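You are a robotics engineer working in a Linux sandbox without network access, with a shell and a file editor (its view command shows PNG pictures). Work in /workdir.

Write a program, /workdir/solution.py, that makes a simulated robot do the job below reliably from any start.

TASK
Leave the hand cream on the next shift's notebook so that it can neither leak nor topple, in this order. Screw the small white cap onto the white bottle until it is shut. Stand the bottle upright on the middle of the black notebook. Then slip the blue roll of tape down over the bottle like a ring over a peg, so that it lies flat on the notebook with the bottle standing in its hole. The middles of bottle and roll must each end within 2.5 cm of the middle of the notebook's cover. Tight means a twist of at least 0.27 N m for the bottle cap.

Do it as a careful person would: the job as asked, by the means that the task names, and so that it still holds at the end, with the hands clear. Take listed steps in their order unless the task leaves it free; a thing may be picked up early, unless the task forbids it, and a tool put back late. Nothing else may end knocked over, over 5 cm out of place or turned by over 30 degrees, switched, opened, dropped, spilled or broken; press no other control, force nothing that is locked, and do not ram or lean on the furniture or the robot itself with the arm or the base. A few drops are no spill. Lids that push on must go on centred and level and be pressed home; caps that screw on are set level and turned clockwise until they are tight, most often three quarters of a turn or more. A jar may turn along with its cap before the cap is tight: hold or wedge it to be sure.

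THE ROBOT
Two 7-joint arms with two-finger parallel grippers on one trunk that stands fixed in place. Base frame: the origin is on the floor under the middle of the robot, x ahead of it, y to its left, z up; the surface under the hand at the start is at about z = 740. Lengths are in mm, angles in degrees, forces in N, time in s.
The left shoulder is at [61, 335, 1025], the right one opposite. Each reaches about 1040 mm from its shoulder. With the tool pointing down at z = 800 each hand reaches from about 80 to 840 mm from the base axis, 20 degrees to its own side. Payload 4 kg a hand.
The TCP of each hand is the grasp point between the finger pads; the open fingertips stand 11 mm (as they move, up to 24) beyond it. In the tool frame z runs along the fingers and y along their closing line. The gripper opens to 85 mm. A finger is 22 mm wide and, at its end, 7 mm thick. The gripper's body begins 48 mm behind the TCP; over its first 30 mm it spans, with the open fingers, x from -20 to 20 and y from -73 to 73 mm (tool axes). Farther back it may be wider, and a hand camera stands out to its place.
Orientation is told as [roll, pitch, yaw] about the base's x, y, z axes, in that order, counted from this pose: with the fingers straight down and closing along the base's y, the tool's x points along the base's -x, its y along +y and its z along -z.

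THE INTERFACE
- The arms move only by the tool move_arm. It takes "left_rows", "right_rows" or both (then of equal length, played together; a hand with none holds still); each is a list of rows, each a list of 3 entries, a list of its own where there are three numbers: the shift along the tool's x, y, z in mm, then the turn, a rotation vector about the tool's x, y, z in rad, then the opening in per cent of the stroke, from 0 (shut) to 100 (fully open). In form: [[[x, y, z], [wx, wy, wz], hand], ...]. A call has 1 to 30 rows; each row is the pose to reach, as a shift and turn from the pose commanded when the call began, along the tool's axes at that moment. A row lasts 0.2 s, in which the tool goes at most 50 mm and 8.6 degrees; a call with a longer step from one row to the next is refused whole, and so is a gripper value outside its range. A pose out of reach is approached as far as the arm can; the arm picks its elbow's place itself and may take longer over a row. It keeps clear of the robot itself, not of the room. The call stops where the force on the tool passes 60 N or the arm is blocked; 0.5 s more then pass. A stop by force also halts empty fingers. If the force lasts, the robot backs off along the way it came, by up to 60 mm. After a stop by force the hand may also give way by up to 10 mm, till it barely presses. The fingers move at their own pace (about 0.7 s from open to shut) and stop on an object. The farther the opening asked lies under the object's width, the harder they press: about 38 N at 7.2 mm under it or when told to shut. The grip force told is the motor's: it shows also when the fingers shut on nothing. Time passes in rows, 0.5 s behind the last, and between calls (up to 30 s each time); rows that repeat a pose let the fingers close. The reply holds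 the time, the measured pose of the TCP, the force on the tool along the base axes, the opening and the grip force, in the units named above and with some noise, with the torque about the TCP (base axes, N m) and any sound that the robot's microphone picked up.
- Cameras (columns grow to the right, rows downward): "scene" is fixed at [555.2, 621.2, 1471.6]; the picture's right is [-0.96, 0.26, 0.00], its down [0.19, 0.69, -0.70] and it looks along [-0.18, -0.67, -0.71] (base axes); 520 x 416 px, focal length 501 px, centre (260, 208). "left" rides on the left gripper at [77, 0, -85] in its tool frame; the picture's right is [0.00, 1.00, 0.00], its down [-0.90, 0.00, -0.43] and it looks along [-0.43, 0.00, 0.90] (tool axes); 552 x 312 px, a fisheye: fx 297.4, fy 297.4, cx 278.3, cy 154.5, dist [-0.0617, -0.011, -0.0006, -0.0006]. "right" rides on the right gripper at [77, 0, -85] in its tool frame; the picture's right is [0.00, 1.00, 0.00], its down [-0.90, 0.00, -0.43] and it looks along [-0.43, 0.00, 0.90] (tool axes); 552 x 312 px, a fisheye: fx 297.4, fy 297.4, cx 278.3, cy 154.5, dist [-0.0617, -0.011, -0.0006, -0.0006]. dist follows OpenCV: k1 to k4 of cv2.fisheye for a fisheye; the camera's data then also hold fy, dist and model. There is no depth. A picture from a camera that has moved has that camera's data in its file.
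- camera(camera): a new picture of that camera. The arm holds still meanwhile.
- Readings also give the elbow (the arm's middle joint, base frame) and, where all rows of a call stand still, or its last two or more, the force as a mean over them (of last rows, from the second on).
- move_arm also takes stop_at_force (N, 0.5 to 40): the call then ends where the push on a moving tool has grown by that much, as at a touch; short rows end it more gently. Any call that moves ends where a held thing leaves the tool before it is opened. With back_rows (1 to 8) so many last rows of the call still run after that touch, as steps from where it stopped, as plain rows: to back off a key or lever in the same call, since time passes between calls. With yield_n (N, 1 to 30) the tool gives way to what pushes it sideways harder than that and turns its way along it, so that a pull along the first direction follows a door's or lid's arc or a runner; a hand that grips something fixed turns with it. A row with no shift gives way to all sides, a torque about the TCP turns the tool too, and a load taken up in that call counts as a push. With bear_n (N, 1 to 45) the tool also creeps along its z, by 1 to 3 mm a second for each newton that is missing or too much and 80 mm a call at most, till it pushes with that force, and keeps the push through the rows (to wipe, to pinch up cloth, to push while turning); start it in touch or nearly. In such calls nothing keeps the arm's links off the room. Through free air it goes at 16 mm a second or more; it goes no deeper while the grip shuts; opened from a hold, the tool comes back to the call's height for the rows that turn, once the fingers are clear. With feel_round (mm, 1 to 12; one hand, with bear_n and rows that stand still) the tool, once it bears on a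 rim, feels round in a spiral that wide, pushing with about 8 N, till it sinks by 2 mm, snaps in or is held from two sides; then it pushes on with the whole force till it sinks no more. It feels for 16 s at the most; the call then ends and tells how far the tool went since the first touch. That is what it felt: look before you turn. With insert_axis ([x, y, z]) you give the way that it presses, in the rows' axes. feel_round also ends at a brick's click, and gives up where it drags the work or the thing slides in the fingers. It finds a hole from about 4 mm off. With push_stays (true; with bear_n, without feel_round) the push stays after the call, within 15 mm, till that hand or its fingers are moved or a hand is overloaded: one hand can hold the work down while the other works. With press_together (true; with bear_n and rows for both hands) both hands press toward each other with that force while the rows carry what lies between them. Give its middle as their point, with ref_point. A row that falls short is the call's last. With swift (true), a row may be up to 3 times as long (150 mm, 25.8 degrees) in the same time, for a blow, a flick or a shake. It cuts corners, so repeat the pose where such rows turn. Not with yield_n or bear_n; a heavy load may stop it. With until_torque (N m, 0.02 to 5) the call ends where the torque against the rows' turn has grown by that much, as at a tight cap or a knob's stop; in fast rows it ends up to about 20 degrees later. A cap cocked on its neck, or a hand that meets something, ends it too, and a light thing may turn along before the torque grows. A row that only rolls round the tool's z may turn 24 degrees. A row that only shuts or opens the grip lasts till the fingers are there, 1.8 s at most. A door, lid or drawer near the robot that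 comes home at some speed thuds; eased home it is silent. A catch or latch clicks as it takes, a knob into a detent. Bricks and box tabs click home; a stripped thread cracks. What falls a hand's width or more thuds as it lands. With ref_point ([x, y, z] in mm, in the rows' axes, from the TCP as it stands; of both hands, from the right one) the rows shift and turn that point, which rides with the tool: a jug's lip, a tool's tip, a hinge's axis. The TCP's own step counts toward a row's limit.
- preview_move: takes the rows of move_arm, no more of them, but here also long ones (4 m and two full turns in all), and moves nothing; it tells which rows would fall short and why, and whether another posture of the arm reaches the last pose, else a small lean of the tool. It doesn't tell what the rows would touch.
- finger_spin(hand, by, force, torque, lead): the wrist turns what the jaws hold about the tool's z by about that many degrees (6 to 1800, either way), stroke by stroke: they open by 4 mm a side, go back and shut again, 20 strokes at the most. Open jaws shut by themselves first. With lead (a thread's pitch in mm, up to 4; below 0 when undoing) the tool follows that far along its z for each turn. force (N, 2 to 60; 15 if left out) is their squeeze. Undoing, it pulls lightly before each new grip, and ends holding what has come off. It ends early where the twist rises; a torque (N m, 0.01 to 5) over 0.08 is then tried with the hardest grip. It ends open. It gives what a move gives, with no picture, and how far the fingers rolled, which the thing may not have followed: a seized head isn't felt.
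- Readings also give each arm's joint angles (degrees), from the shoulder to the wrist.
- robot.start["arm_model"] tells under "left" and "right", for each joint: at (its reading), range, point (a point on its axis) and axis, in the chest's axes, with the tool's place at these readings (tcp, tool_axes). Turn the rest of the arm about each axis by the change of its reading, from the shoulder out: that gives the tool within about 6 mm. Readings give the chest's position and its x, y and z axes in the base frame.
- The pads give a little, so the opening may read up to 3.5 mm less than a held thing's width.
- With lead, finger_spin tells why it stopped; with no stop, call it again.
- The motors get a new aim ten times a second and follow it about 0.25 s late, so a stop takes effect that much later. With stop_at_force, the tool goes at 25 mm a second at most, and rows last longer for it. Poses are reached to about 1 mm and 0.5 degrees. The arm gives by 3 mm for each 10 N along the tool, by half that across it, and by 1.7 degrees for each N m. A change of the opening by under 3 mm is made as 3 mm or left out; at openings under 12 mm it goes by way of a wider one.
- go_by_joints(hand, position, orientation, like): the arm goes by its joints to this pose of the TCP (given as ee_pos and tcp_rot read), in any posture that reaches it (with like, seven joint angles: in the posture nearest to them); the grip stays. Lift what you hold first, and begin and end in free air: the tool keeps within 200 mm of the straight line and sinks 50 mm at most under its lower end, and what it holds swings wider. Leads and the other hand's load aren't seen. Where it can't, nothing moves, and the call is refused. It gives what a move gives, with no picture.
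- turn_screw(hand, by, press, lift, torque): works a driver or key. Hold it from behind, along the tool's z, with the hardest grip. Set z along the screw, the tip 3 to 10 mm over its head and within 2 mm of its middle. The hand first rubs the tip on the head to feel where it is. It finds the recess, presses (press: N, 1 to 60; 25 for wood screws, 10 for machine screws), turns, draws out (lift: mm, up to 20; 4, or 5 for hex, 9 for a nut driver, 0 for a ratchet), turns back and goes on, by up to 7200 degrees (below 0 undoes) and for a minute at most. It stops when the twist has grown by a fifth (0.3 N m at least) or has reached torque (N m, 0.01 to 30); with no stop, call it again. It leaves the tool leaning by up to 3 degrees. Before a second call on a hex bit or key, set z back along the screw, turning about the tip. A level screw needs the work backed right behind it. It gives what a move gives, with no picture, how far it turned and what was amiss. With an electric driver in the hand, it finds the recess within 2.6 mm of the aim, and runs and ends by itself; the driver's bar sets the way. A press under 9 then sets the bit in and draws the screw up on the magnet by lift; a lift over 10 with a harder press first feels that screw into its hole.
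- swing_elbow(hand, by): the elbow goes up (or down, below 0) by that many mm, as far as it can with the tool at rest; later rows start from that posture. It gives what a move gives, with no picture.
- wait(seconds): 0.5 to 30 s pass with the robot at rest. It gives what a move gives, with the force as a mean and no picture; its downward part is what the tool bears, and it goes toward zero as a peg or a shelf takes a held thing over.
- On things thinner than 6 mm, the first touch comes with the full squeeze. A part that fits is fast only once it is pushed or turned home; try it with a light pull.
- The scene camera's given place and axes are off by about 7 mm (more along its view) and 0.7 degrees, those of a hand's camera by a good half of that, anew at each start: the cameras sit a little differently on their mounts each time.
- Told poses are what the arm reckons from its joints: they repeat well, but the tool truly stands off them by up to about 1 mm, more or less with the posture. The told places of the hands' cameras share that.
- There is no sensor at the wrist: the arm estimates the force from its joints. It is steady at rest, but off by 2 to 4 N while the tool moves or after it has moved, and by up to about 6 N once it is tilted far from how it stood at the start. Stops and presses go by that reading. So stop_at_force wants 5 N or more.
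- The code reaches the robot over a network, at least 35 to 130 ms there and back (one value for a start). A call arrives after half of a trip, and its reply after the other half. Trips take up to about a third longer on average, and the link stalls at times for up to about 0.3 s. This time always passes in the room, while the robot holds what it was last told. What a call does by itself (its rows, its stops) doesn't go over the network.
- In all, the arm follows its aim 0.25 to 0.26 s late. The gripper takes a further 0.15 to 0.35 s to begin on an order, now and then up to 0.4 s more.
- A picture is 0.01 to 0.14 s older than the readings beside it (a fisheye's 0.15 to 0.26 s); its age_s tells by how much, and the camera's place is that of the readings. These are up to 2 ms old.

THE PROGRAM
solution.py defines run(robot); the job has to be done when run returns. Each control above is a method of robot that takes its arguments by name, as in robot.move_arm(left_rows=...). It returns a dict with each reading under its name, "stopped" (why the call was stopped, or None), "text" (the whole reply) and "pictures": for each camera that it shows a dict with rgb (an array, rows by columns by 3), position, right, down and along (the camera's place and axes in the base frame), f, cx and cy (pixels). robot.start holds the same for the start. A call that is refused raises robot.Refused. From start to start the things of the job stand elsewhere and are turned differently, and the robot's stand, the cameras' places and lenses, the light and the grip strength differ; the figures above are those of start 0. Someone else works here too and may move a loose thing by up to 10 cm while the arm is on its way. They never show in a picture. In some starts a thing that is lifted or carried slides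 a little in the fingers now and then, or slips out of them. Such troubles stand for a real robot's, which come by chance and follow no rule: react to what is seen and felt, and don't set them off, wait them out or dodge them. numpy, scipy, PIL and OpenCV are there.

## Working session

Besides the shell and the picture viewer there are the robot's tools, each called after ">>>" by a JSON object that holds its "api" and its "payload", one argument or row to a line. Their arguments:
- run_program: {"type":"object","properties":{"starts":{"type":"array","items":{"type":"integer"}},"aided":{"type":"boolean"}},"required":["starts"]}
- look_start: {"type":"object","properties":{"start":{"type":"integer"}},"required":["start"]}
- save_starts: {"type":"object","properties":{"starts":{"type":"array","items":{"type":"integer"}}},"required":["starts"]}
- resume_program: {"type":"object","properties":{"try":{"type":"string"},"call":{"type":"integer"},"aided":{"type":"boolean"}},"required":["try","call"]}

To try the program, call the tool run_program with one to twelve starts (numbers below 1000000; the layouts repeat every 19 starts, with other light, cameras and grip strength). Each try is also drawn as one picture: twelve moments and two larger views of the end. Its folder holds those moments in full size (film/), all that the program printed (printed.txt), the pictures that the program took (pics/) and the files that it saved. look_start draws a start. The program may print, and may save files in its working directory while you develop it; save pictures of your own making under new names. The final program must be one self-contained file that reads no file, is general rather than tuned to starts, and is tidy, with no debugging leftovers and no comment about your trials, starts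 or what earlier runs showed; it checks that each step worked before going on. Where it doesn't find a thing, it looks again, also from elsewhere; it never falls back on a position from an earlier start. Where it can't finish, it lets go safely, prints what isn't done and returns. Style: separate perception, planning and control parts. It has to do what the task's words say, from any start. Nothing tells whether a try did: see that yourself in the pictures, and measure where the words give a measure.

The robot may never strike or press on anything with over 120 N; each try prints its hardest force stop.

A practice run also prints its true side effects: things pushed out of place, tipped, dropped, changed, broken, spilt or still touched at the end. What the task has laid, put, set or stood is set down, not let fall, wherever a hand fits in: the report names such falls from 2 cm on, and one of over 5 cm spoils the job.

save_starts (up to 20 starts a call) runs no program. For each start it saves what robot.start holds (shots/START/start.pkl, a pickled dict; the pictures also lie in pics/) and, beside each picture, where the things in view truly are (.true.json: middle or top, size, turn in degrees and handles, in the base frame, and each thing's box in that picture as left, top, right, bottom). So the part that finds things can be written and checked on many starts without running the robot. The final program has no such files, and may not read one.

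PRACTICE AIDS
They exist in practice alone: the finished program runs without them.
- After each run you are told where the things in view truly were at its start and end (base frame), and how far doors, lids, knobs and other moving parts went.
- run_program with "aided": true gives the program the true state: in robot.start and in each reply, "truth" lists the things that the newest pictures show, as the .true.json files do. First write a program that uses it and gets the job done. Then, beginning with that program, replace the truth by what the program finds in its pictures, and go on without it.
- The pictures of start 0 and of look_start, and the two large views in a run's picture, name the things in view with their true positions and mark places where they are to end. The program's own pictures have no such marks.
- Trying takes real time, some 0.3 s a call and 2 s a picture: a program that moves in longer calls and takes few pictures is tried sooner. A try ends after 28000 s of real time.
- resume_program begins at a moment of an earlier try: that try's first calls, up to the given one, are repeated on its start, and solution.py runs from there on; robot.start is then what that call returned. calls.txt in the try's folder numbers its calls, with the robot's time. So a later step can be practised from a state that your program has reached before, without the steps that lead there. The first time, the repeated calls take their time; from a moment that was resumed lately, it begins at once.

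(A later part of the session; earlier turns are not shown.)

View /tmp/h.png

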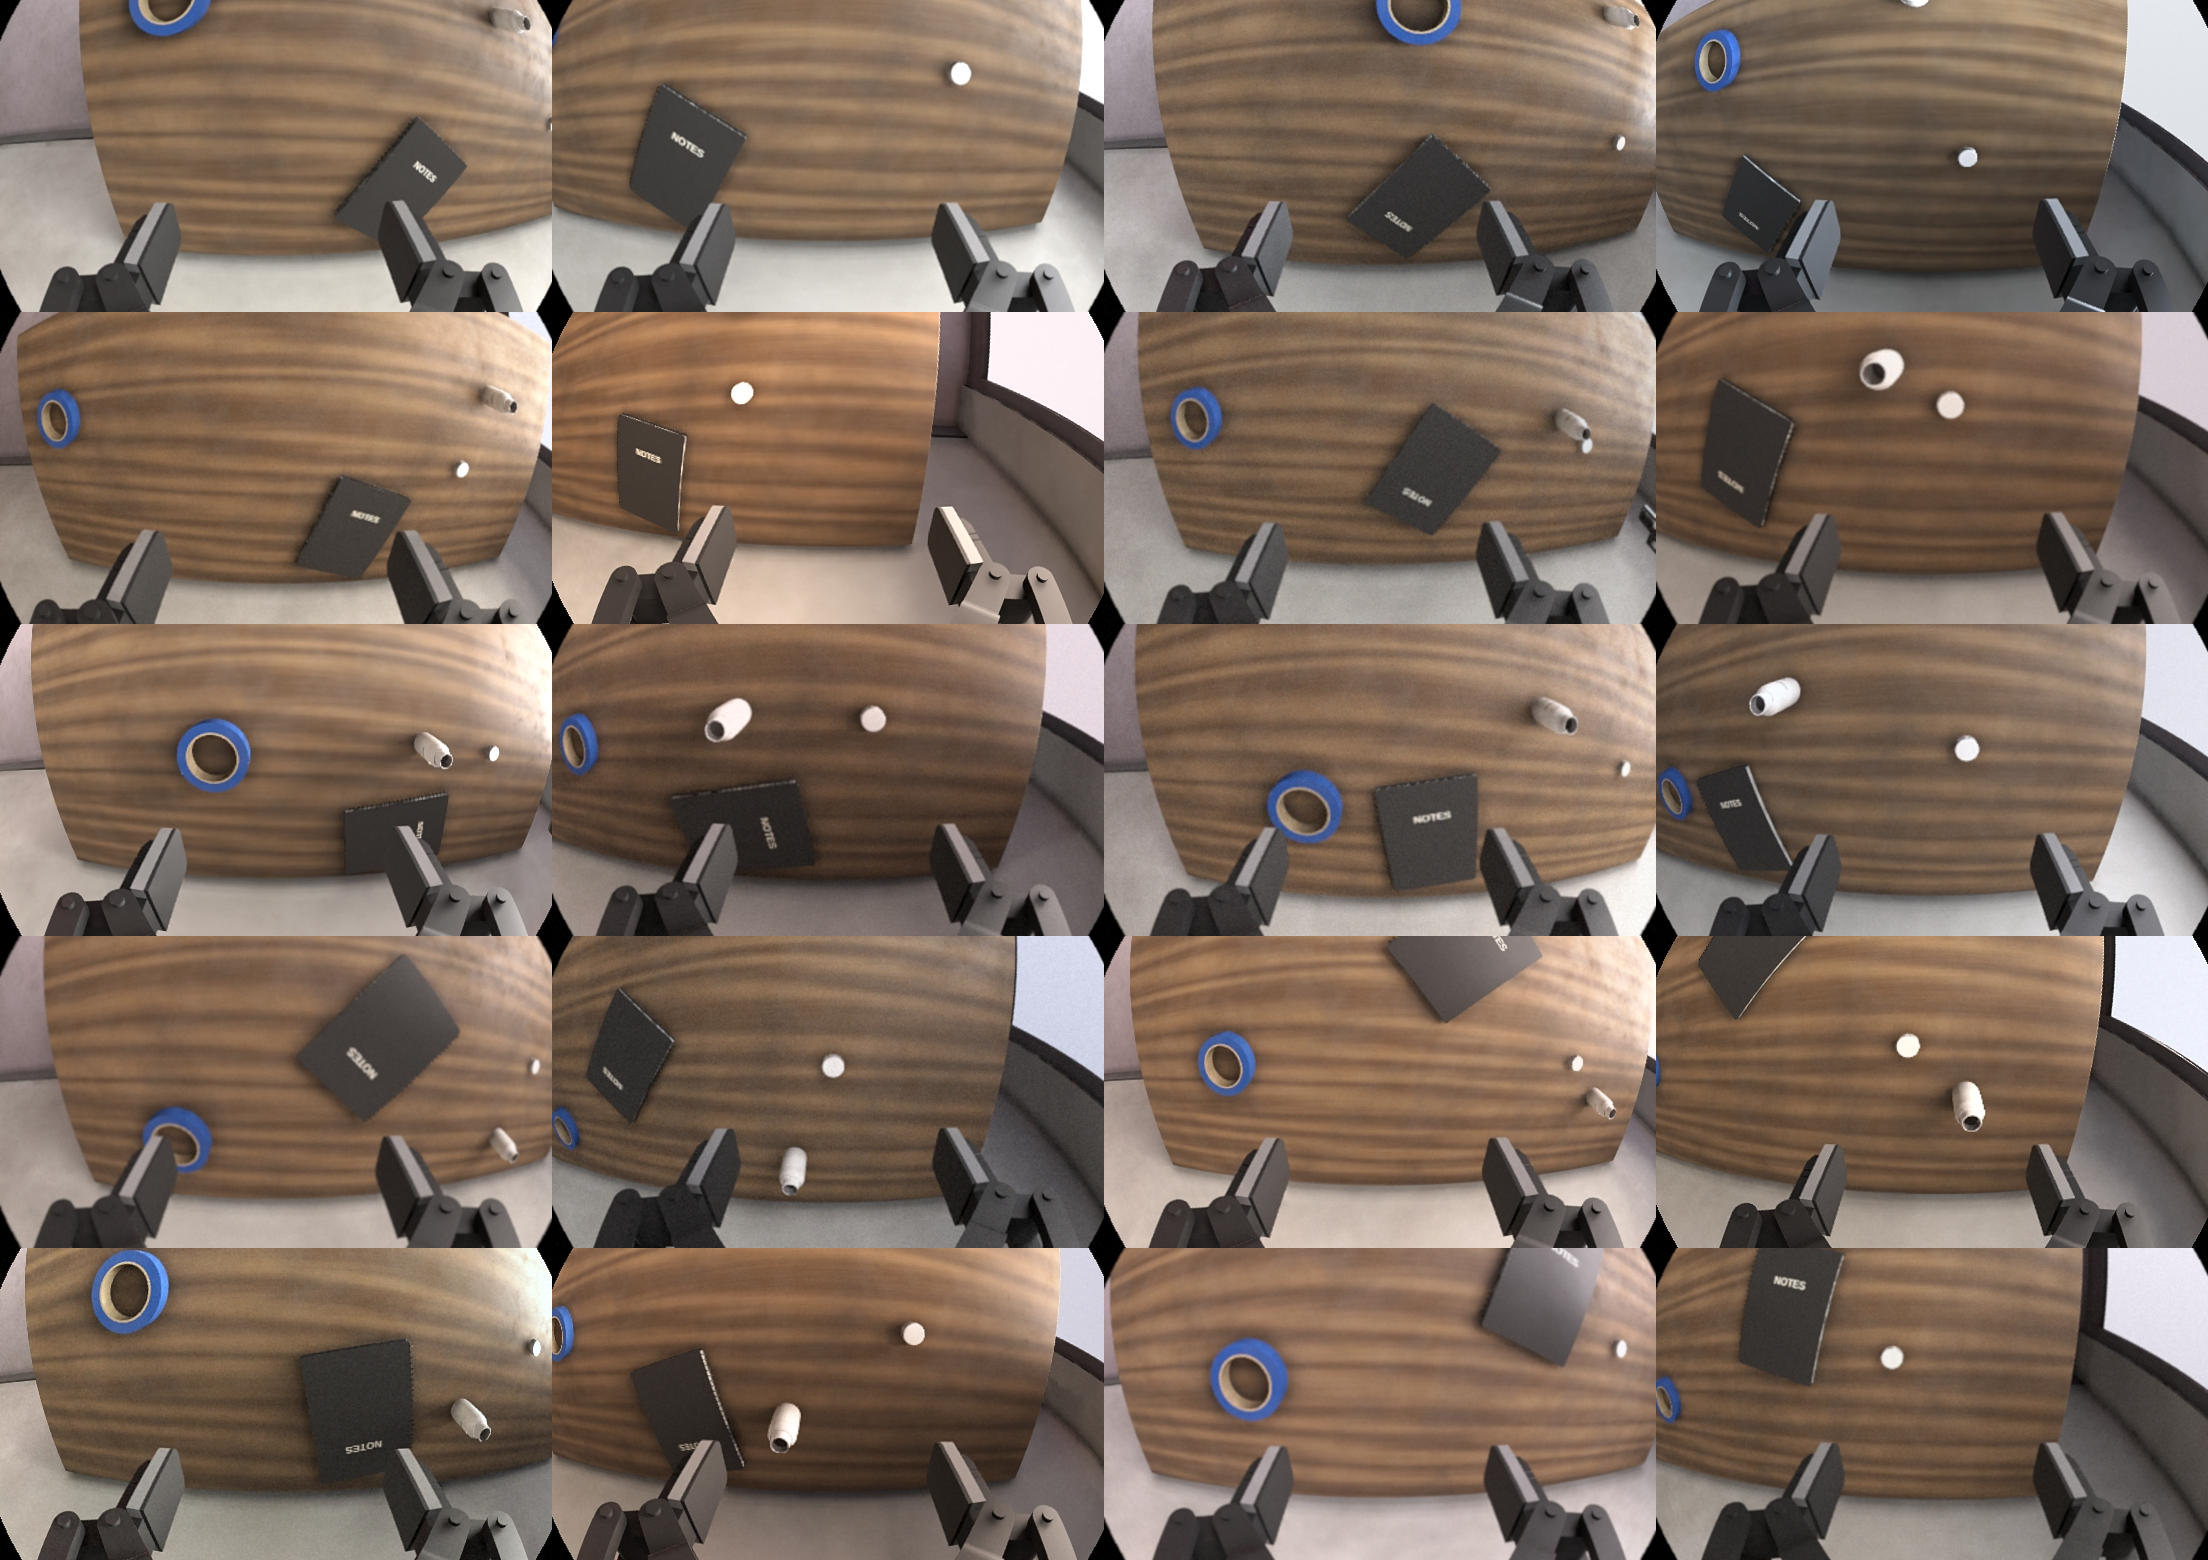

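```bash
mkdir -p /workdir/dev; cd /workdir/dev; cat > lib0.py <<'E'
import math, pickle, time
import numpy as np, cv2
from scipy.spatial.transform import Rotation as Rot
DOWN = np.diag([-1.0, 1.0, -1.0])
def rot(rpy): return Rot.from_euler('xyz', rpy, degrees=True).as_matrix() @ DOWN
def rpy(R): return Rot.from_matrix(R @ DOWN).as_euler('xyz', degrees=True)
def tool(yaw, lean=0.0): return rot([0, -lean, yaw])
class Arm:
    def __init__(s, W, hand): s.W=W; s.hand=hand; s.open=100.0
    @property
    def p(s): return np.array(s.W.last[s.hand+'_ee_pos'],float)
    @property
    def R(s): return rot(s.W.last[s.hand+'_tcp_rot'])
    @property
    def q(s): return s.W.last[s.hand+'_joint angles']
    def rows(s,p,R,step=40,turn=7.5):
        d=s.R.T@(np.array(p,float)-s.p); w=Rot.from_matrix(s.R.T@R).as_rotvec()
        n=max(1,int(math.ceil(max(np.linalg.norm(d)/step,np.degrees(np.linalg.norm(w))/turn))))
        return [[list(d*k/n),list(w*k/n),s.open] for k in range(1,n+1)]
    def go(s,p=None,R=None,step=40,turn=7.5,**kw):
        p=s.p if p is None else p; R=s.R if R is None else R
        while True:
            rows=s.rows(p,R,step,turn)
            r=s.W.call('move_arm',**{s.hand+'_rows':rows[:30]},**kw)
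            if len(rows)<=30 or r['stopped']: return r
    def grip(s,mm):
        s.open=float(np.clip(mm/0.85,0,100))
        return s.W.call('move_arm',**{s.hand+'_rows':[[[0,0,0],[0,0,0],s.open]]})
class World:
    def __init__(s,robot):
        s.robot=robot; s.last=dict(robot.start); s.L=Arm(s,'left'); s.Rr=Arm(s,'right'); s.n=0; s.verbose=True
        s.truth={t['name']:t for t in s._things(robot.start)}
    def _things(s,r):
        t=r.get('truth',[])
        return t['things'] if isinstance(t,dict) else t
    def call(s,name,**kw):
        t=time.time()
        r=getattr(s.robot,name)(**kw)
        s.last.update({k:v for k,v in r.items()})
        for th in s._things(r): s.truth[th['name']]=th
        if s.verbose:
            hand='left' if ('left_rows' in kw or kw.get('hand')=='left' or kw.get('camera')=='left') else 'right'
            extra=[l for l in r['text'].split('\n') if not l.startswith(('left_','right_','chest','time'))]
            print(name,hand,'t',r.get('time'),r.get(hand+'_ee_pos'),r.get(hand+'_tcp_rot'),'F',r.get(hand+'_wrist_force'),'M',r.get(hand+'_moment'),'gap',r.get(hand+'_finger_gap'),r.get(hand+'_grasp_force'),'q',r.get(hand+'_joint angles'),r['stopped'],extra,list(r.get('pictures',{})))
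        return r
    def shot(s,cam,name):
        r=s.call('camera',camera=cam)
        d={k:v for k,v in r.items() if k!='pictures'}; d['pic']=dict(r['pictures'][cam]); d['cam']=cam
        pickle.dump(d,open(name+'.pkl','wb'))
        return r['pictures'][cam]
E
cat > exp1.py <<'E'
def run(robot):
    W=World(robot); L,Rr=W.L,W.Rr
    print(robot.start.get('truth'))
    T=W.truth
    cap=np.array(T['bottle cap']['centre']); bot=np.array(T['hand cream bottle']['centre']); tape=np.array(T['masking tape']['centre'])
    r=L.go([cap[0],cap[1],900],tool(0)); print(r['text']); print(r.keys())
    L.go([cap[0],cap[1],800],tool(0)); W.shot('left','cap800')
    L.go([cap[0],cap[1],900],tool(0))
    L.go([bot[0],bot[1],900],tool(0)); W.shot('left','bot900')
    L.go([bot[0],bot[1],845],tool(0)); W.shot('left','bot845')
    L.go([bot[0],bot[1],950],tool(0))
    L.go([400,230,850],tool(-90,45))
    L.go([400,130,810],tool(-115,45)); W.shot('left','botside')
    L.go([450,250,1000],tool(0))
    # fingertips against the table
    L.go([420,250,790],tool(0))
    for g in (85,60,40,30,18,0):
        L.grip(g)
        L.go([420,250,735],tool(0),step=2,stop_at_force=6)
        W.call('wait',seconds=0.5)
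        L.go([420,250,775],tool(0))
    L.grip(85)
    L.go([480,200,1000],tool(0))
    Rr.go([tape[0],tape[1],850],tool(0)); W.shot('right','tape850')
    Rr.go([480,-200,1000],tool(0))
    # the right hand as seen by the left
    Rr.go([480,-100,900],tool(90)); 
    L.go([480,180,1000],tool(-90,55)); W.shot('left','see_a')
    Rr.go([480,-100,900],tool(0)); W.shot('left','see_b')
    Rr.grip(18); W.shot('left','see_c')
    Rr.go([480,-100,900],tool(-90)); W.shot('left','see_d')
    Rr.grip(38); W.shot('left','see_e')
    r=W.call('preview_move',right_rows=[[[0,0,-900],[0,0,0],100]]); print(r)
E
cat lib0.py exp1.py > ../solution.py
```

```text
(no output)
```

>>> {"api": "run_program", "payload": {
  "starts": [0],
  "aided": true
}}

```text
start 0: the program ran to its end; ended at 78 s after 55 calls; force stops 0; side effects: none; picture: runs/002_start0/film.png
truly, at the start (base frame, mm): hand cream bottle middle [334.0, 25.0, 781.0], turned 133.0 degrees; notebook middle [646.0, -131.0, 746.0], turned 56.0 degrees; masking tape middle [345.0, -479.0, 752.0], turned -162.0 degrees; bottle cap middle [510.0, 270.0, 747.0], turned 90.0 degrees
truly, at the end (base frame, mm): hand cream bottle middle [334.0, 25.0, 781.0], turned 133.0 degrees; notebook middle [646.0, -131.0, 746.0], turned 56.0 degrees; masking tape middle [345.0, -479.0, 752.0], turned -162.0 degrees; bottle cap middle [510.0, 270.0, 747.0], turned 90.0 degrees
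ss of base, trunk or arm so far: 33 N'] []
camera left t None None None F None M None gap None None q None None ['taken'] ['left']
move_arm right t 73.0 [479.5, -100.4, 900.0] [0.3, -0.4, 0.2] F [1.3, 0.6, -1.0] M [-0.01, 0.17, -0.05] gap 18.4 0.0 q [-10.4, 69.5, -95.7, 91.8, 69.7, 94.4, 96.9] None ["right joints allow a turn about the tool's z of: [360.0, -80.0]", 'hardest press of base, trunk or arm so far: 33 N'] []
camera left t None None None F None M None gap None None q None None ['taken'] ['left']
move_arm right t 76.2 [480.6, -99.9, 899.9] [-0.3, -0.4, -90.1] F [2.2, -0.4, 1.0] M [0.05, 0.29, 0.02] gap 18.4 0.0 q [-9.9, 59.9, -82.5, 90.4, 59.6, 83.8, 13.2] None ["right joints allow a turn about the tool's z of: [290.0, -170.0]", 'hardest press of base, trunk or arm so far: 33 N'] []
camera left t None None None F None M None gap None None q None None ['taken'] ['left']
move_arm right t 77.4 [480.3, -99.9, 900.1] [-0.3, -0.4, -90.0] F [2.4, -0.1, 1.0] M [-0.01, 0.35, 0.01] gap 38.3 0.0 q [-9.9, 59.9, -82.5, 90.5, 59.5, 83.7, 13.3] None ["right joints allow a turn about the tool's z of: [290.0, -170.0]", 'hardest press of base, trunk or arm so far: 33 N'] []
camera left t None None None F None M None gap None None q None None ['taken'] ['left']
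preview_move right t None None None F None M None gap None None q None None ['right hand would fall short: row 1 (row 1: joint 6 at its end (1 is at the shoulder); short by 559.0 mm and 2.0 degrees; no clear posture reaches the last pose from here)'] []
{'stopped': None, 'text': 'right hand would fall short: row 1 (row 1: joint 6 at its end (1 is at the shoulder); short by 559.0 mm and 2.0 degrees; no clear posture reaches the last pose from here)', 'right hand would fall short': 'row 1 (row 1: joint 6 at its end (1 is at the shoulder); short by 559.0 mm and 2.0 degrees; no clear posture reaches the last pose from here)', 'truth': [{'name': 'hand cream bottle', 'centre': [334.0, 25.0, 781.0], 'size': [38.0, 38.0, 83.0], 'yaw': 133.0, 'tilt': 0, 'foot_top_z': [740.0, 823.0]}, {'name': 'notebook', 'centre': [646.0, -131.0, 746.0], 'size': [155.0, 210.0, 13.0], 'yaw': 56.0, 'tilt': 0, 'foot_top_z': [740.0, 753.0]}, {'name': 'masking tape', 'centre': [345.0, -479.0, 752.0], 'size': [112.0, 112.0, 25.0], 'yaw': -162.0, 'tilt': 0, 'foot_top_z': [740.0, 765.0]}, {'name': 'bottle cap', 'centre': [510.0, 270.0, 747.0], 'size': [30.0, 30.0, 14.0], 'yaw': 90.0, 'tilt': 0, 'foot_top_z': [740.0, 754.0]}], 'pictures': {}}
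```

```bash
cd /workdir/runs/002_start0; ls . pics film | head -70; cut -c1-330 printed.txt | head -100
```

```text
.:
bot845.pkl
bot900.pkl
botside.pkl
calls.txt
cap800.pkl
film
film.png
pics
printed.txt
see_a.pkl
see_b.pkl
see_c.pkl
see_d.pkl
see_e.pkl
solution.py
tape850.pkl

film:
00_0s.png
01_6s.png
02_19s.png
03_25s.png
04_31s.png
05_36s.png
06_46s.png
07_51s.png
08_57s.png
09_64s.png
10_76s.png
11_78s.png

pics:
000_left.json
000_left.png
000_right.json
000_right.png
000_scene.json
000_scene.png
003_left.json
003_left.png
007_left.json
007_left.png
009_left.json
009_left.png
014_left.json
014_left.png
052_right.json
052_right.png
057_left.json
057_left.png
060_left.json
060_left.png
062_left.json
062_left.png
065_left.json
065_left.png
067_left.json
067_left.png
[{'name': 'hand cream bottle', 'centre': [334.0, 25.0, 781.0], 'size': [38.0, 38.0, 83.0], 'yaw': 133.0, 'tilt': 0, 'foot_top_z': [740.0, 823.0]}, {'name': 'notebook', 'centre': [646.0, -131.0, 746.0], 'size': [155.0, 210.0, 13.0], 'yaw': 56.0, 'tilt': 0, 'foot_top_z': [740.0, 753.0]}, {'name': 'masking tape', 'centre': [345.0, 
move_arm left t 1.8 [509.5, 270.2, 900.1] [-0.1, 0.0, -0.1] F [-0.1, -0.7, 0.7] M [0.14, -0.04, 0.08] gap 85.3 0.1 q [-13.6, 32.3, -31.7, 97.0, 19.6, 56.3, 155.0] None ["left joints allow a turn about the tool's z of: [60.0, -360.0]"] []
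time: 1.8
left_ee_pos: [509.5, 270.2, 900.1]
left_tcp_rot: [-0.1, 0.0, -0.1]
left_wrist_force: [-0.1, -0.7, 0.7]
left_moment: [0.14, -0.04, 0.08]
left_finger_gap: 85.3
left_grasp_force: 0.1
left_joint angles: [-13.6, 32.3, -31.7, 97.0, 19.6, 56.3, 155.0]
left_elbow: [273.8, 387.8, 1381.9]
right_ee_pos: [468.9, -338.9, 1047.2]
right_tcp_rot: [0.0, 0.0, 0.2]
right_wrist_force: [1.3, -0.3, -0.9]
right_moment: [0.09, 0.13, -0.03]
right_finger_gap: 85.3
right_grasp_force: 0.0
right_joint angles: [-48.0, 33.0, -77.7, 88.1, 32.3, 85.0, 149.6]
right_elbow: [202.1, -503.1, 1381.0]
left joints allow a turn about the tool's z of: [60.0, -360.0]
chest position: [-0.2, -0.2, 1024.7]
chest axes: [[1.0, 0.0, 0.0], [0.0, 1.0, 0.0], [0.0, 0.0, 1.0]]
dict_keys(['stopped', 'text', 'time', 'left_ee_pos', 'left_tcp_rot', 'left_wrist_force', 'left_moment', 'left_finger_gap', 'left_grasp_force', 'left_joint angles', 'left_elbow', 'right_ee_pos', 'right_tcp_rot', 'right_wrist_force', 'right_moment', 'right_finger_gap', 'right_grasp_force', 'right_joint angles', 'right_elbow', "lef
move_arm left t 2.9 [509.8, 270.5, 799.8] [0.0, 0.1, -0.1] F [-0.2, -0.8, -0.8] M [0.19, 0.06, -0.04] gap 85.3 0.0 q [-10.1, 41.5, -26.8, 103.0, 26.6, 41.9, 149.1] None ["left joints allow a turn about the tool's z of: [60.0, -360.0]"] []
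camera left t None None None F None M None gap None None q None None ['taken'] ['left']
move_arm left t 4.2 [510.1, 269.4, 900.4] [0.0, -0.1, -0.1] F [-0.6, -0.6, -0.7] M [0.05, -0.15, 0.04] gap 85.3 0.0 q [-13.2, 32.3, -31.3, 96.9, 19.5, 56.3, 154.9] None ["left joints allow a turn about the tool's z of: [60.0, -360.0]"] []
move_arm left t 6.4 [335.0, 23.2, 899.0] [0.2, 0.0, 0.5] F [-0.1, -0.6, -0.8] M [0.19, -0.04, 0.14] gap 85.3 0.1 q [23.9, 28.3, -34.2, 104.8, 19.8, 53.0, 112.4] None ["left joints allow a turn about the tool's z of: [110.0, -360.0]"] []
camera left t None None None F None M None gap None None q None None ['taken'] ['left']
move_arm left t 7.4 [334.6, 26.3, 845.3] [0.1, 0.1, -0.1] F [-0.1, -0.3, -0.5] M [-0.01, -0.07, 0.02] gap 85.3 0.0 q [26.6, 32.9, -30.2, 109.3, 23.2, 44.0, 110.3] None ["left joints allow a turn about the tool's z of: [100.0, -360.0]"] []
camera left t None None None F None M None gap None None q None None ['taken'] ['left']
move_arm left t 8.6 [333.7, 24.8, 950.2] [-0.1, -0.1, 0.0] F [-1.0, -1.8, -1.0] M [0.18, -0.16, -0.01] gap 85.3 0.1 q [21.8, 23.7, -36.3, 100.7, 15.9, 60.7, 116.4] None ["left joints allow a turn about the tool's z of: [110.0, -350.0]"] []
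move_arm left t 13.4 [393.4, 208.9, 861.6] [-4.5, -41.0, -77.4] F [-0.2, 0.3, 0.2] M [0.1, -0.08, -0.08] gap 85.3 0.0 q [-29.5, 122.7, -154.3, 128.3, 81.7, 117.3, 175.4] None ['left hand out of reach, approached as far as the arm can: row 13 (row 13: joint 6, 7 at its end (1 is at the shoulder); short by 9.0 mm and 4.0 degrees)'
move_arm left t 14.1 [392.5, 207.4, 861.3] [-4.3, -40.9, -77.8] F [0.3, 0.0, -0.4] M [0.05, -0.03, -0.13] gap 85.3 0.1 q [-29.4, 122.7, -154.2, 128.5, 81.7, 117.2, 175.4] None ['left hand out of reach, approached as far as the arm can: row 1 (row 1: joint 6, 7 at its end (1 is at the shoulder); short by 18.0 mm and 7.0 degrees)'
camera left t None None None F None M None gap None None q None None ['taken'] ['left']
move_arm left t 17.1 [450.4, 247.7, 1000.0] [0.1, 0.4, -0.1] F [1.3, -0.7, -1.2] M [0.01, 0.25, -0.07] gap 85.3 0.1 q [-33.7, 58.0, -104.9, 95.8, 55.9, 99.7, 110.7] None ["left joints allow a turn about the tool's z of: [70.0, -340.0]", 'the left upper arm leant on something, up to 13 N', 'hardest press of base, trunk or arm so 
move_arm left t 19.0 [420.1, 249.9, 789.5] [0.1, 0.0, -0.2] F [0.2, -1.1, -0.1] M [0.2, 0.07, 0.07] gap 85.3 0.0 q [-33.0, 74.8, -88.1, 118.9, 77.5, 81.2, 95.5] None ["left joints allow a turn about the tool's z of: [80.0, -360.0]", 'hardest press of base, trunk or arm so far: 33 N'] []
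move_arm left t 19.8 [420.1, 249.8, 789.3] [0.1, -0.1, -0.2] F [0.2, -1.1, -0.2] M [0.19, 0.06, 0.07] gap 85.3 0.1 q [-33.0, 74.8, -88.1, 118.9, 77.6, 81.2, 95.4] None ["left joints allow a turn about the tool's z of: [80.0, -360.0]", 'hardest press of base, trunk or arm so far: 33 N'] []
move_arm left t 24.9 [420.4, 249.7, 751.2] [0.0, 0.0, -0.2] F [0.0, -0.7, -0.1] M [0.08, -0.11, 0.17] gap 85.3 0.5 q [-32.3, 78.7, -83.9, 119.9, 83.1, 79.2, 93.8] stopped in row 23 (left hand): the force on the tool changed by as much as was asked; the commanded pose now lies on the row's line, as far along as the tool got ["lef
wait right t 25.9 [468.9, -338.8, 1047.3] [0.0, 0.0, 0.2] F [1.5, -1.2, -0.6] M [0.09, 0.24, 0.04] gap 85.3 0.0 q [-48.0, 33.0, -77.7, 88.1, 32.3, 85.0, 149.6] None ['hardest press of base, trunk or arm so far: 33 N'] []
move_arm left t 26.6 [419.5, 250.8, 774.8] [0.1, -0.1, -0.1] F [1.1, 0.0, 0.0] M [-0.09, 0.14, -0.06] gap 85.3 0.1 q [-32.8, 75.9, -86.2, 119.7, 79.6, 79.9, 94.7] None ["left joints allow a turn about the tool's z of: [80.0, -360.0]", 'hardest press of base, trunk or arm so far: 33 N'] []
move_arm left t 28.0 [419.5, 250.8, 774.8] [-0.4, 0.0, -0.1] F [1.1, 0.0, 0.1] M [-0.14, 0.12, 0.0] gap 60.5 0.0 q [-33.2, 76.1, -86.4, 119.6, 79.5, 79.7, 95.1] None ["left joints allow a turn about the tool's z of: [80.0, -360.0]", 'hardest press of base, trunk or arm so far: 33 N'] []
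move_arm left t 30.7 [419.7, 250.5, 759.3] [0.0, 0.1, 0.3] F [-0.5, -0.4, -0.2] M [-0.04, 0.07, 0.05] gap 60.5 0.3 q [-32.6, 77.8, -84.7, 119.8, 81.8, 79.4, 93.8] stopped in row 11 (left hand): the force on the tool changed by as much as was asked; the commanded pose now lies on the row's line, as far along as the tool got ["lef
wait right t 31.7 [468.9, -338.8, 1047.3] [0.0, 0.0, 0.2] F [0.9, -0.9, -0.7] M [0.05, 0.15, 0.03] gap 85.3 0.1 q [-48.0, 33.0, -77.7, 88.1, 32.3, 85.0, 149.6] None ['hardest press of base, trunk or arm so far: 33 N'] []
move_arm left t 32.5 [420.0, 250.4, 774.7] [-0.1, 0.1, -0.2] F [1.3, -1.2, -0.4] M [0.08, 0.18, -0.04] gap 60.5 0.1 q [-32.9, 76.0, -86.3, 119.4, 79.4, 80.0, 95.1] None ["left joints allow a turn about the tool's z of: [80.0, -360.0]", 'hardest press of base, trunk or arm so far: 33 N'] []
move_arm left t 33.6 [420.3, 249.8, 774.8] [-0.1, 0.1, -0.2] F [0.8, -0.5, -0.1] M [-0.03, 0.03, -0.04] gap 40.5 0.0 q [-32.8, 76.0, -86.3, 119.3, 79.4, 80.0, 95.2] None ["left joints allow a turn about the tool's z of: [80.0, -360.0]", 'hardest press of base, trunk or arm so far: 33 N'] []
move_arm left t 35.9 [420.0, 249.6, 762.8] [0.0, 0.1, -0.2] F [-0.7, -0.4, 1.0] M [-0.05, -0.14, -0.02] gap 40.5 0.1 q [-32.5, 76.9, -84.6, 119.6, 81.0, 79.0, 94.6] stopped in row 9 (left hand): the force on the tool changed by as much as was asked; the commanded pose now lies on the row's line, as far along as the tool got ["le
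wait right t 37.0 [468.9, -338.8, 1047.3] [0.0, 0.0, 0.2] F [0.2, -1.3, -0.5] M [0.11, 0.03, 0.03] gap 85.3 0.1 q [-48.0, 33.0, -77.7, 88.1, 32.3, 85.0, 149.6] None ['hardest press of base, trunk or arm so far: 33 N'] []
move_arm left t 37.7 [420.2, 250.3, 774.6] [0.3, -0.1, 0.2] F [0.4, -0.8, -0.5] M [0.09, 0.02, 0.05] gap 40.5 0.1 q [-32.5, 75.4, -85.6, 119.5, 79.4, 79.5, 94.4] None ["left joints allow a turn about the tool's z of: [80.0, -360.0]", 'hardest press of base, trunk or arm so far: 33 N'] []
move_arm left t 38.8 [420.2, 250.1, 774.7] [0.3, -0.1, 0.2] F [0.4, -0.9, -0.5] M [0.1, 0.02, 0.04] gap 30.5 0.1 q [-32.6, 75.4, -85.7, 119.5, 79.4, 79.4, 94.5] None ["left joints allow a turn about the tool's z of: [80.0, -360.0]", 'hardest press of base, trunk or arm so far: 33 N'] []
move_arm left t 41.0 [420.1, 249.5, 763.7] [0.3, -0.1, 0.2] F [-0.2, 0.3, -0.1] M [-0.15, -0.03, 0.14] gap 30.5 0.1 q [-32.2, 76.2, -84.2, 119.7, 80.8, 78.5, 93.9] stopped in row 8 (left hand): the force on the tool changed by as much as was asked; the commanded pose now lies on the row's line, as far along as the tool got ["lef
wait right t 42.1 [468.9, -338.7, 1047.3] [0.0, 0.0, 0.2] F [1.0, -1.4, -1.2] M [0.13, 0.12, 0.01] gap 85.3 0.0 q [-48.0, 33.0, -77.7, 88.1, 32.3, 85.0, 149.6] None ['hardest press of base, trunk or arm so far: 33 N'] []
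move_arm left t 42.8 [419.6, 251.0, 775.2] [-0.2, 0.0, -0.3] F [-0.8, -0.6, -0.6] M [0.0, -0.19, -0.02] gap 30.5 0.0 q [-33.2, 75.2, -85.6, 119.6, 79.1, 78.7, 95.5] None ["left joints allow a turn about the tool's z of: [80.0, -360.0]", 'hardest press of base, trunk or arm so far: 33 N'] []
move_arm left t 44.0 [419.6, 251.0, 775.3] [-0.3, 0.0, -0.3] F [-0.5, -0.8, -0.7] M [0.01, -0.14, -0.04] gap 18.4 0.1 q [-33.2, 75.2, -85.6, 119.6, 79.1, 78.7, 95.5] None ["left joints allow a turn about the tool's z of: [80.0, -360.0]", 'hardest press of base, trunk or arm so far: 33 N'] []
move_arm left t 46.1 [419.7, 250.6, 764.6] [-0.2, 0.0, -0.3] F [-0.8, -0.9, 0.6] M [0.03, -0.06, 0.08] gap 18.4 0.2 q [-32.8, 76.0, -84.2, 119.8, 80.6, 77.9, 95.0] stopped in row 8 (left hand): the force on the tool changed by as much as was asked; the commanded pose now lies on the row's line, as far along as the tool got ["lef
wait right t 47.1 [468.9, -338.8, 1047.3] [0.0, 0.0, 0.2] F [0.8, -1.6, -1.2] M [0.14, 0.13, 0.01] gap 85.3 0.0 q [-48.0, 33.0, -77.7, 88.1, 32.3, 85.0, 149.6] None ['hardest press of base, trunk or arm so far: 33 N'] []
move_arm left t 47.9 [420.0, 248.9, 775.3] [0.3, -0.2, 0.2] F [-0.3, 0.3, -1.0] M [-0.09, -0.02, -0.02] gap 18.4 0.0 q [-32.4, 74.6, -85.0, 119.5, 79.0, 78.4, 94.5] None ["left joints allow a turn about the tool's z of: [80.0, -360.0]", 'hardest press of base, trunk or arm so far: 33 N'] []
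move_arm left t 49.0 [419.3, 249.3, 775.0] [0.3, -0.2, 0.2] F [0.0, 0.7, -0.2] M [-0.09, 0.04, 0.02] gap 0.0 27.8 q [-32.4, 74.6, -85.0, 119.7, 79.1, 78.4, 94.3] None ["left joints allow a turn about the tool's z of: [80.0, -360.0]", 'hardest press of base, trunk or arm so far: 33 N'] []
move_arm left t 51.2 [419.5, 249.0, 764.2] [0.2, -0.1, 0.2] F [-0.1, -0.6, 0.7] M [0.11, 0.09, 0.16] gap 0.0 27.8 q [-32.1, 75.5, -83.5, 119.8, 80.5, 77.6, 94.0] stopped in row 8 (left hand): the force on the tool changed by as much as was asked; the commanded pose now lies on the row's line, as far along as the tool got ["left 
wait right t 52.3 [468.9, -338.8, 1047.3] [0.0, 0.0, 0.2] F [0.9, -1.7, -1.7] M [0.14, 0.12, 0.03] gap 85.3 0.0 q [-48.0, 33.0, -77.7, 88.1, 32.3, 85.0, 149.6] None ['hardest press of base, trunk or arm so far: 33 N'] []
move_arm left t 53.0 [420.6, 250.4, 774.9] [-0.2, -0.1, 0.3] F [0.2, -0.7, -0.3] M [-0.01, 0.11, -0.05] gap 0.0 27.6 q [-33.0, 74.4, -84.8, 119.4, 78.8, 77.8, 95.1] None ["left joints allow a turn about the tool's z of: [80.0, -360.0]", 'hardest press of base, trunk or arm so far: 33 N'] []
move_arm left t 54.9 [420.4, 249.8, 774.4] [-0.1, 0.3, 0.0] F [-0.6, -0.6, -1.2] M [0.03, 0.08, 0.0] gap 85.3 0.1 q [-32.7, 74.5, -84.6, 119.0, 78.4, 77.9, 95.7] None ["left joints allow a turn about the tool's z of: [80.0, -360.0]", 'hardest press of base, trunk or arm so far: 33 N'] []
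move_arm left t 56.7 [479.7, 200.9, 1000.9] [-0.3, 0.1, 0.0] F [0.0, -0.2, -0.5] M [0.03, 0.0, 0.16] gap 85.3 0.1 q [-25.6, 57.2, -99.4, 88.7, 56.7, 98.3, 111.5] None ["left joints allow a turn about the tool's z of: [70.0, -330.0]", 'hardest press of base, trunk or arm so far: 33 N'] []
move_arm right t 58.8 [344.4, -478.8, 850.1] [0.1, 0.0, 0.2] F [0.9, 1.6, -0.2] M [-0.15, 0.05, 0.04] gap 85.3 0.1 q [-75.7, 41.8, -71.3, 124.2, 51.6, 53.4, 153.2] None ["right joints allow a turn about the tool's z of: [360.0, -40.0]", 'hardest press of base, trunk or arm so far: 33 N'] []
camera right t None None None F None M None gap None None q None None ['taken'] ['right']
move_arm right t 61.2 [482.3, -199.9, 999.1] [-0.3, 0.2, -0.4] F [1.3, 0.1, -0.4] M [0.0, 0.1, 0.02] gap 85.3 0.0 q [-22.9, 36.8, -68.9, 88.3, 34.8, 79.3, 130.7] None ["right joints allow a turn about the tool's z of: [340.0, -70.0]", 'hardest press of base, trunk or arm so far: 33 N'] []
move_arm right t 64.5 [478.0, -105.6, 906.5] [0.0, -0.3, 84.7] F [2.1, -1.2, 0.4] M [0.08, 0.18, 0.1] gap 85.3 0.2 q [-5.1, 85.4, -118.1, 91.8, 83.9, 117.5, 175.3] None ['right hand out of reach, approached as far as the arm can: row 13 (row 13: joint 6, 7 at its end (1 is at the shoulder); short by 8.0 mm and 5.0 degrees)', "ri
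move_arm left t 68.0 [480.3, 182.7, 999.4] [-7.9, -48.3, -72.4] F [0.0, 0.8, -0.7] M [0.0, -0.09, -0.3] gap 85.3 0.0 q [-19.5, 107.9, -165.3, 108.1, 83.6, 117.4, 175.6] None ['left hand out of reach, approached as far as the arm can: row 13 (row 13: joint 6, 7 at its end (1 is at the shoulder); short by 1.0 mm and 7.0 degrees)',
camera left t None None None F None M None gap None None q None None ['taken'] ['left']
move_arm right t 71.0 [479.8, -100.5, 900.0] [0.2, -0.4, 0.1] F [1.7, 0.2, -1.2] M [0.09, 0.24, -0.03] gap 85.3 0.1 q [-10.3, 69.5, -95.6, 91.7, 69.7, 94.4, 96.8] None ["right joints allow a turn about the tool's z of: [360.0, -80.0]", 'hardest press of base, trunk or arm so far: 33 N'] []
camera left t None None None F None M None gap None None q None None ['taken'] ['left']
move_arm right t 73.0 [479.5, -100.4, 900.0] [0.3, -0.4, 0.2] F [1.3, 0.6, -1.0] M [-0.01, 0.17, -0.05] gap 18.4 0.0 q [-10.4, 69.5, -95.7, 91.8, 69.7, 94.4, 96.9] None ["right joints allow a turn about the tool's z of: [360.0, -80.0]", 'hardest press of base, trunk or arm so far: 33 N'] []
camera left t None None None F None M None gap None None q None None ['taken'] ['left']
move_arm right t 76.2 [480.6, -99.9, 899.9] [-0.3, -0.4, -90.1] F [2.2, -0.4, 1.0] M [0.05, 0.29, 0.02] gap 18.4 0.0 q [-9.9, 59.9, -82.5, 90.4, 59.6, 83.8, 13.2] None ["right joints allow a turn about the tool's z of: [290.0, -170.0]", 'hardest press of base, trunk or arm so far: 33 N'] []
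camera left t None None None F None M None gap None None q None None ['taken'] ['left']
move_arm right t 77.4 [480.3, -99.9, 900.1] [-0.3, -0.4, -90.0] F [2.4, -0.1, 1.0] M [-0.01, 0.35, 0.01] gap 38.3 0.0 q [-9.9, 59.9, -82.5, 90.5, 59.5, 83.7, 13.3] None ["right joints allow a turn about the tool's z of: [290.0, -170.0]", 'hardest press of base, trunk or arm so far: 33 N'] []
camera left t None None None F None M None gap None None q None None ['taken'] ['left']
preview_move right t None None None F None M None gap None None q None None ['right hand would fall short: row 1 (row 1: joint 6 at its end (1 is at the shoulder); short by 559.0 mm and 2.0 degrees; no clear posture reaches the last pose from here)'] []
{'stopped': None, 'text': 'right hand would fall short: row 1 (row 1: joint 6 at its end (1 is at the shoulder); short by 559.0 mm and 2.0 degrees; no clear posture reaches the last pose from here)', 'right hand would fall short': 'row 1 (row 1: joint 6 at its end (1 is at the shoulder); short by 559.0 mm and 2.0 degrees; no cle
```

```bash
cd /workdir/runs/002_start0; python3 -c "
from PIL import Image
import pickle
W=Image.new('RGB',(552*3,312*3))
for i,n in enumerate('cap800 bot900 bot845 tape850 see_a see_b see_c see_d see_e'.split()):
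    W.paste(Image.fromarray(pickle.load(open(n+'.pkl','rb'))['pic']['rgb']),(552*(i%3),312*(i//3)))
W.save('/tmp/h.png')
"; grep -o "the left upper.*" printed.txt | head; python3 -c "
from PIL import Image
print(Image.open('film.png').size, Image.open('film/02_19s.png').size)"
```

```text
the left upper arm leant on something, up to 35 N', 'hardest press of base, trunk or arm so far: 33 N'] []
the left upper arm leant on something, up to 17 N', 'hardest press of base, trunk or arm so far: 33 N'] []
the left upper arm leant on something, up to 13 N', 'hardest press of base, trunk or arm so far: 33 N'] []
(1280, 1000) (640, 400)
```

View /tmp/h.png

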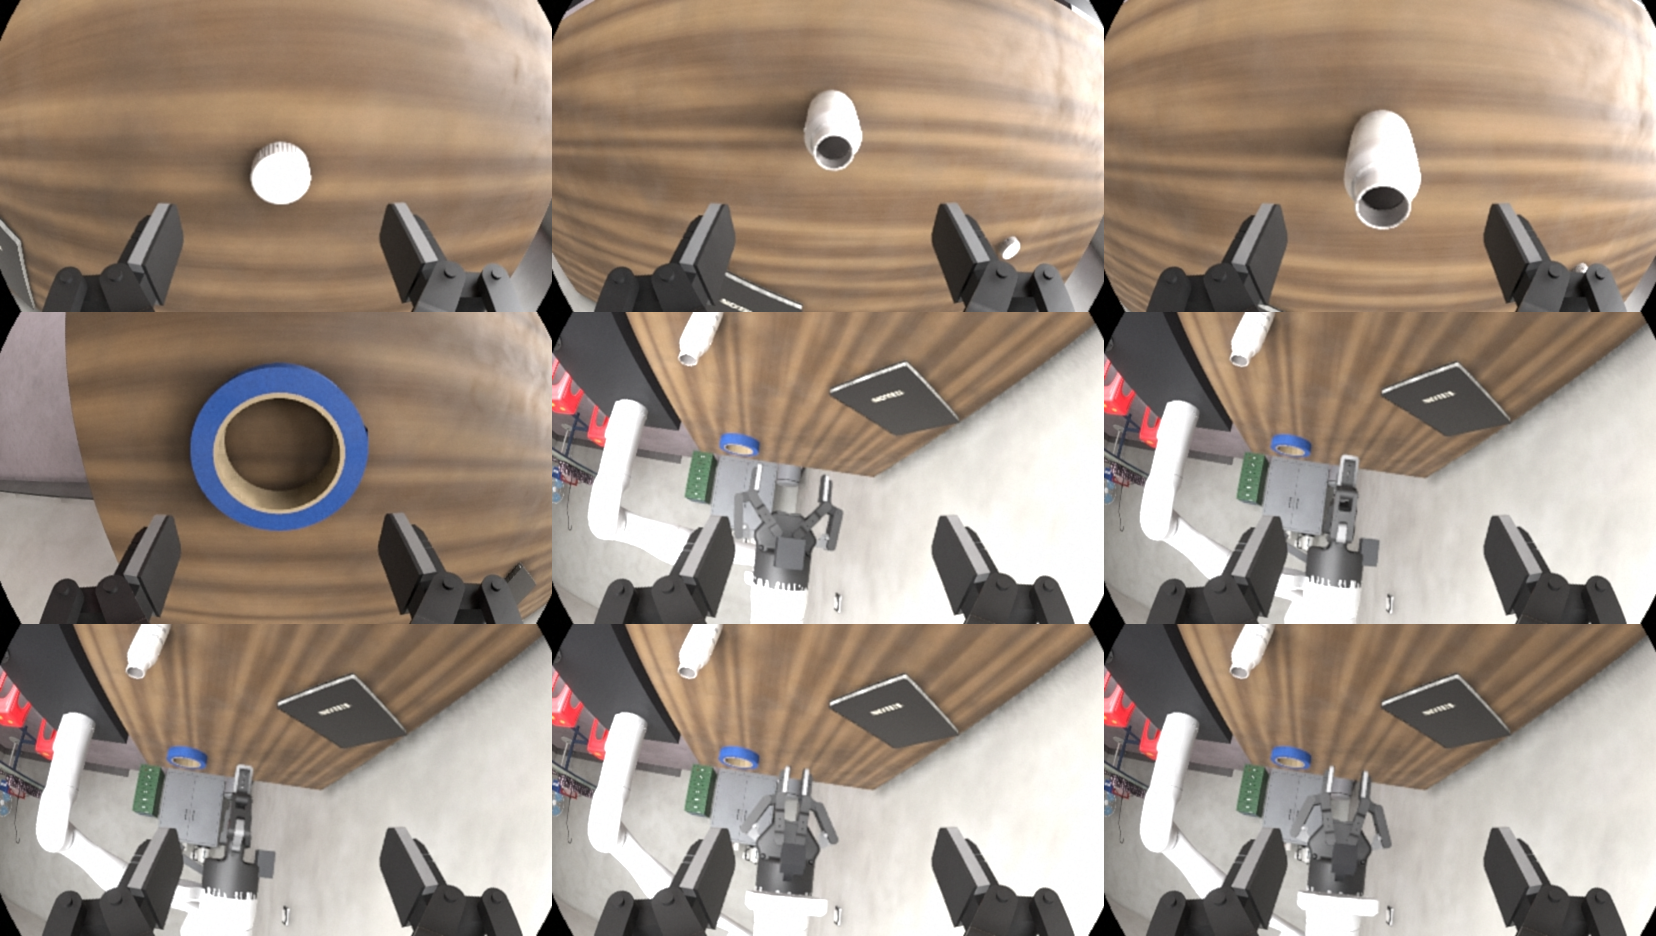

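View /workdir/runs/002_start0/film.png

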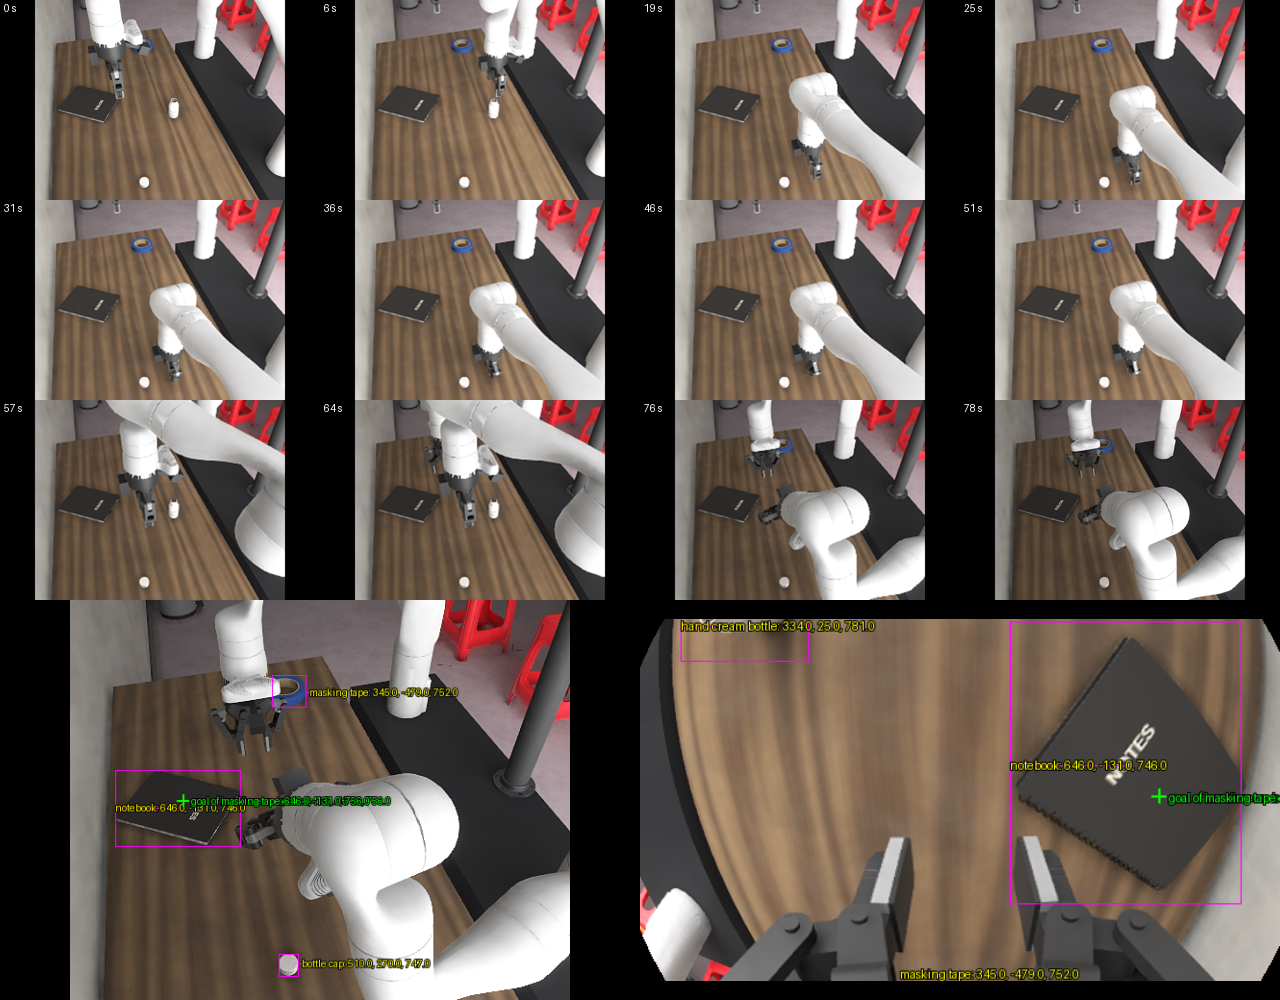

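```bash
cd /workdir/dev; cat > cam.py <<'E'
import numpy as np, cv2, pickle
def project(c,P):
    P=np.asarray(P,float)-c['position']
    x,y,z=P@c['right'],P@c['down'],P@c['along']
    if c.get('model')=='fisheye':
        r=np.hypot(x,y)+1e-9; t=np.arctan2(r,z); k=c['dist']
        td=t*(1+k[0]*t**2+k[1]*t**4+k[2]*t**6+k[3]*t**8)
        return np.stack([c['cx']+c['f']*td*x/r,c['cy']+c['fy']*td*y/r],-1)
    return np.stack([c['cx']+c['f']*x/z,c['cy']+c['f']*y/z],-1)
def rect(c,o,a,b,ra,rb,s=3,grid=10):
    u=np.arange(ra[0],ra[1],1/s); v=np.arange(rb[0],rb[1],1/s)
    P=np.array(o)+u[None,:,None]*np.array(a)+v[:,None,None]*np.array(b)
    m=project(c,P).astype(np.float32)
    im=cv2.remap(c['rgb'],m[...,0],m[...,1],cv2.INTER_CUBIC)
    if grid:
        for g in range(int(np.ceil(ra[0]/grid))*grid,int(ra[1]),grid):
            x=int((g-ra[0])*s); im[::4,x]=(255,0,0) if g%(5*grid)==0 else (0,200,0)
            if g%(2*grid)==0: cv2.putText(im,str(g),(x-8,10),0,0.33,(0,0,255),1)
        for g in range(int(np.ceil(rb[0]/grid))*grid,int(rb[1]),grid):
            y=int((g-rb[0])*s); im[y,::4]=(255,0,0) if g%(5*grid)==0 else (0,200,0)
            if g%(2*grid)==0: cv2.putText(im,str(g),(0,y+3),0,0.33,(0,0,255),1)
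    return im
E
python3 -c "
from cam import *
from PIL import Image
L=lambda n: pickle.load(open('../runs/002_start0/'+n+'.pkl','rb'))['pic']
a=rect(L('see_b'),[479.8,-100.5,900],[-1,0,0],[0,0,-1],(-100,120),(-220,40))
b=rect(L('see_d'),[480.6,-99.9,900],[-1,0,0],[0,0,-1],(-100,100),(-220,40))
c=L('botside'); d=c['position']-[334,25,0]; d[2]=0; d/=np.linalg.norm(d)
e=rect(c,[334,25,740],[d[1],-d[0],0],[0,0,-1],(-40,40),(-110,20),s=6,grid=5)
print(c['position'])
Image.fromarray(np.hstack([a,b,e])).save('/tmp/h.png')
"
```

```text
[374.3 320.5 874.4]
```

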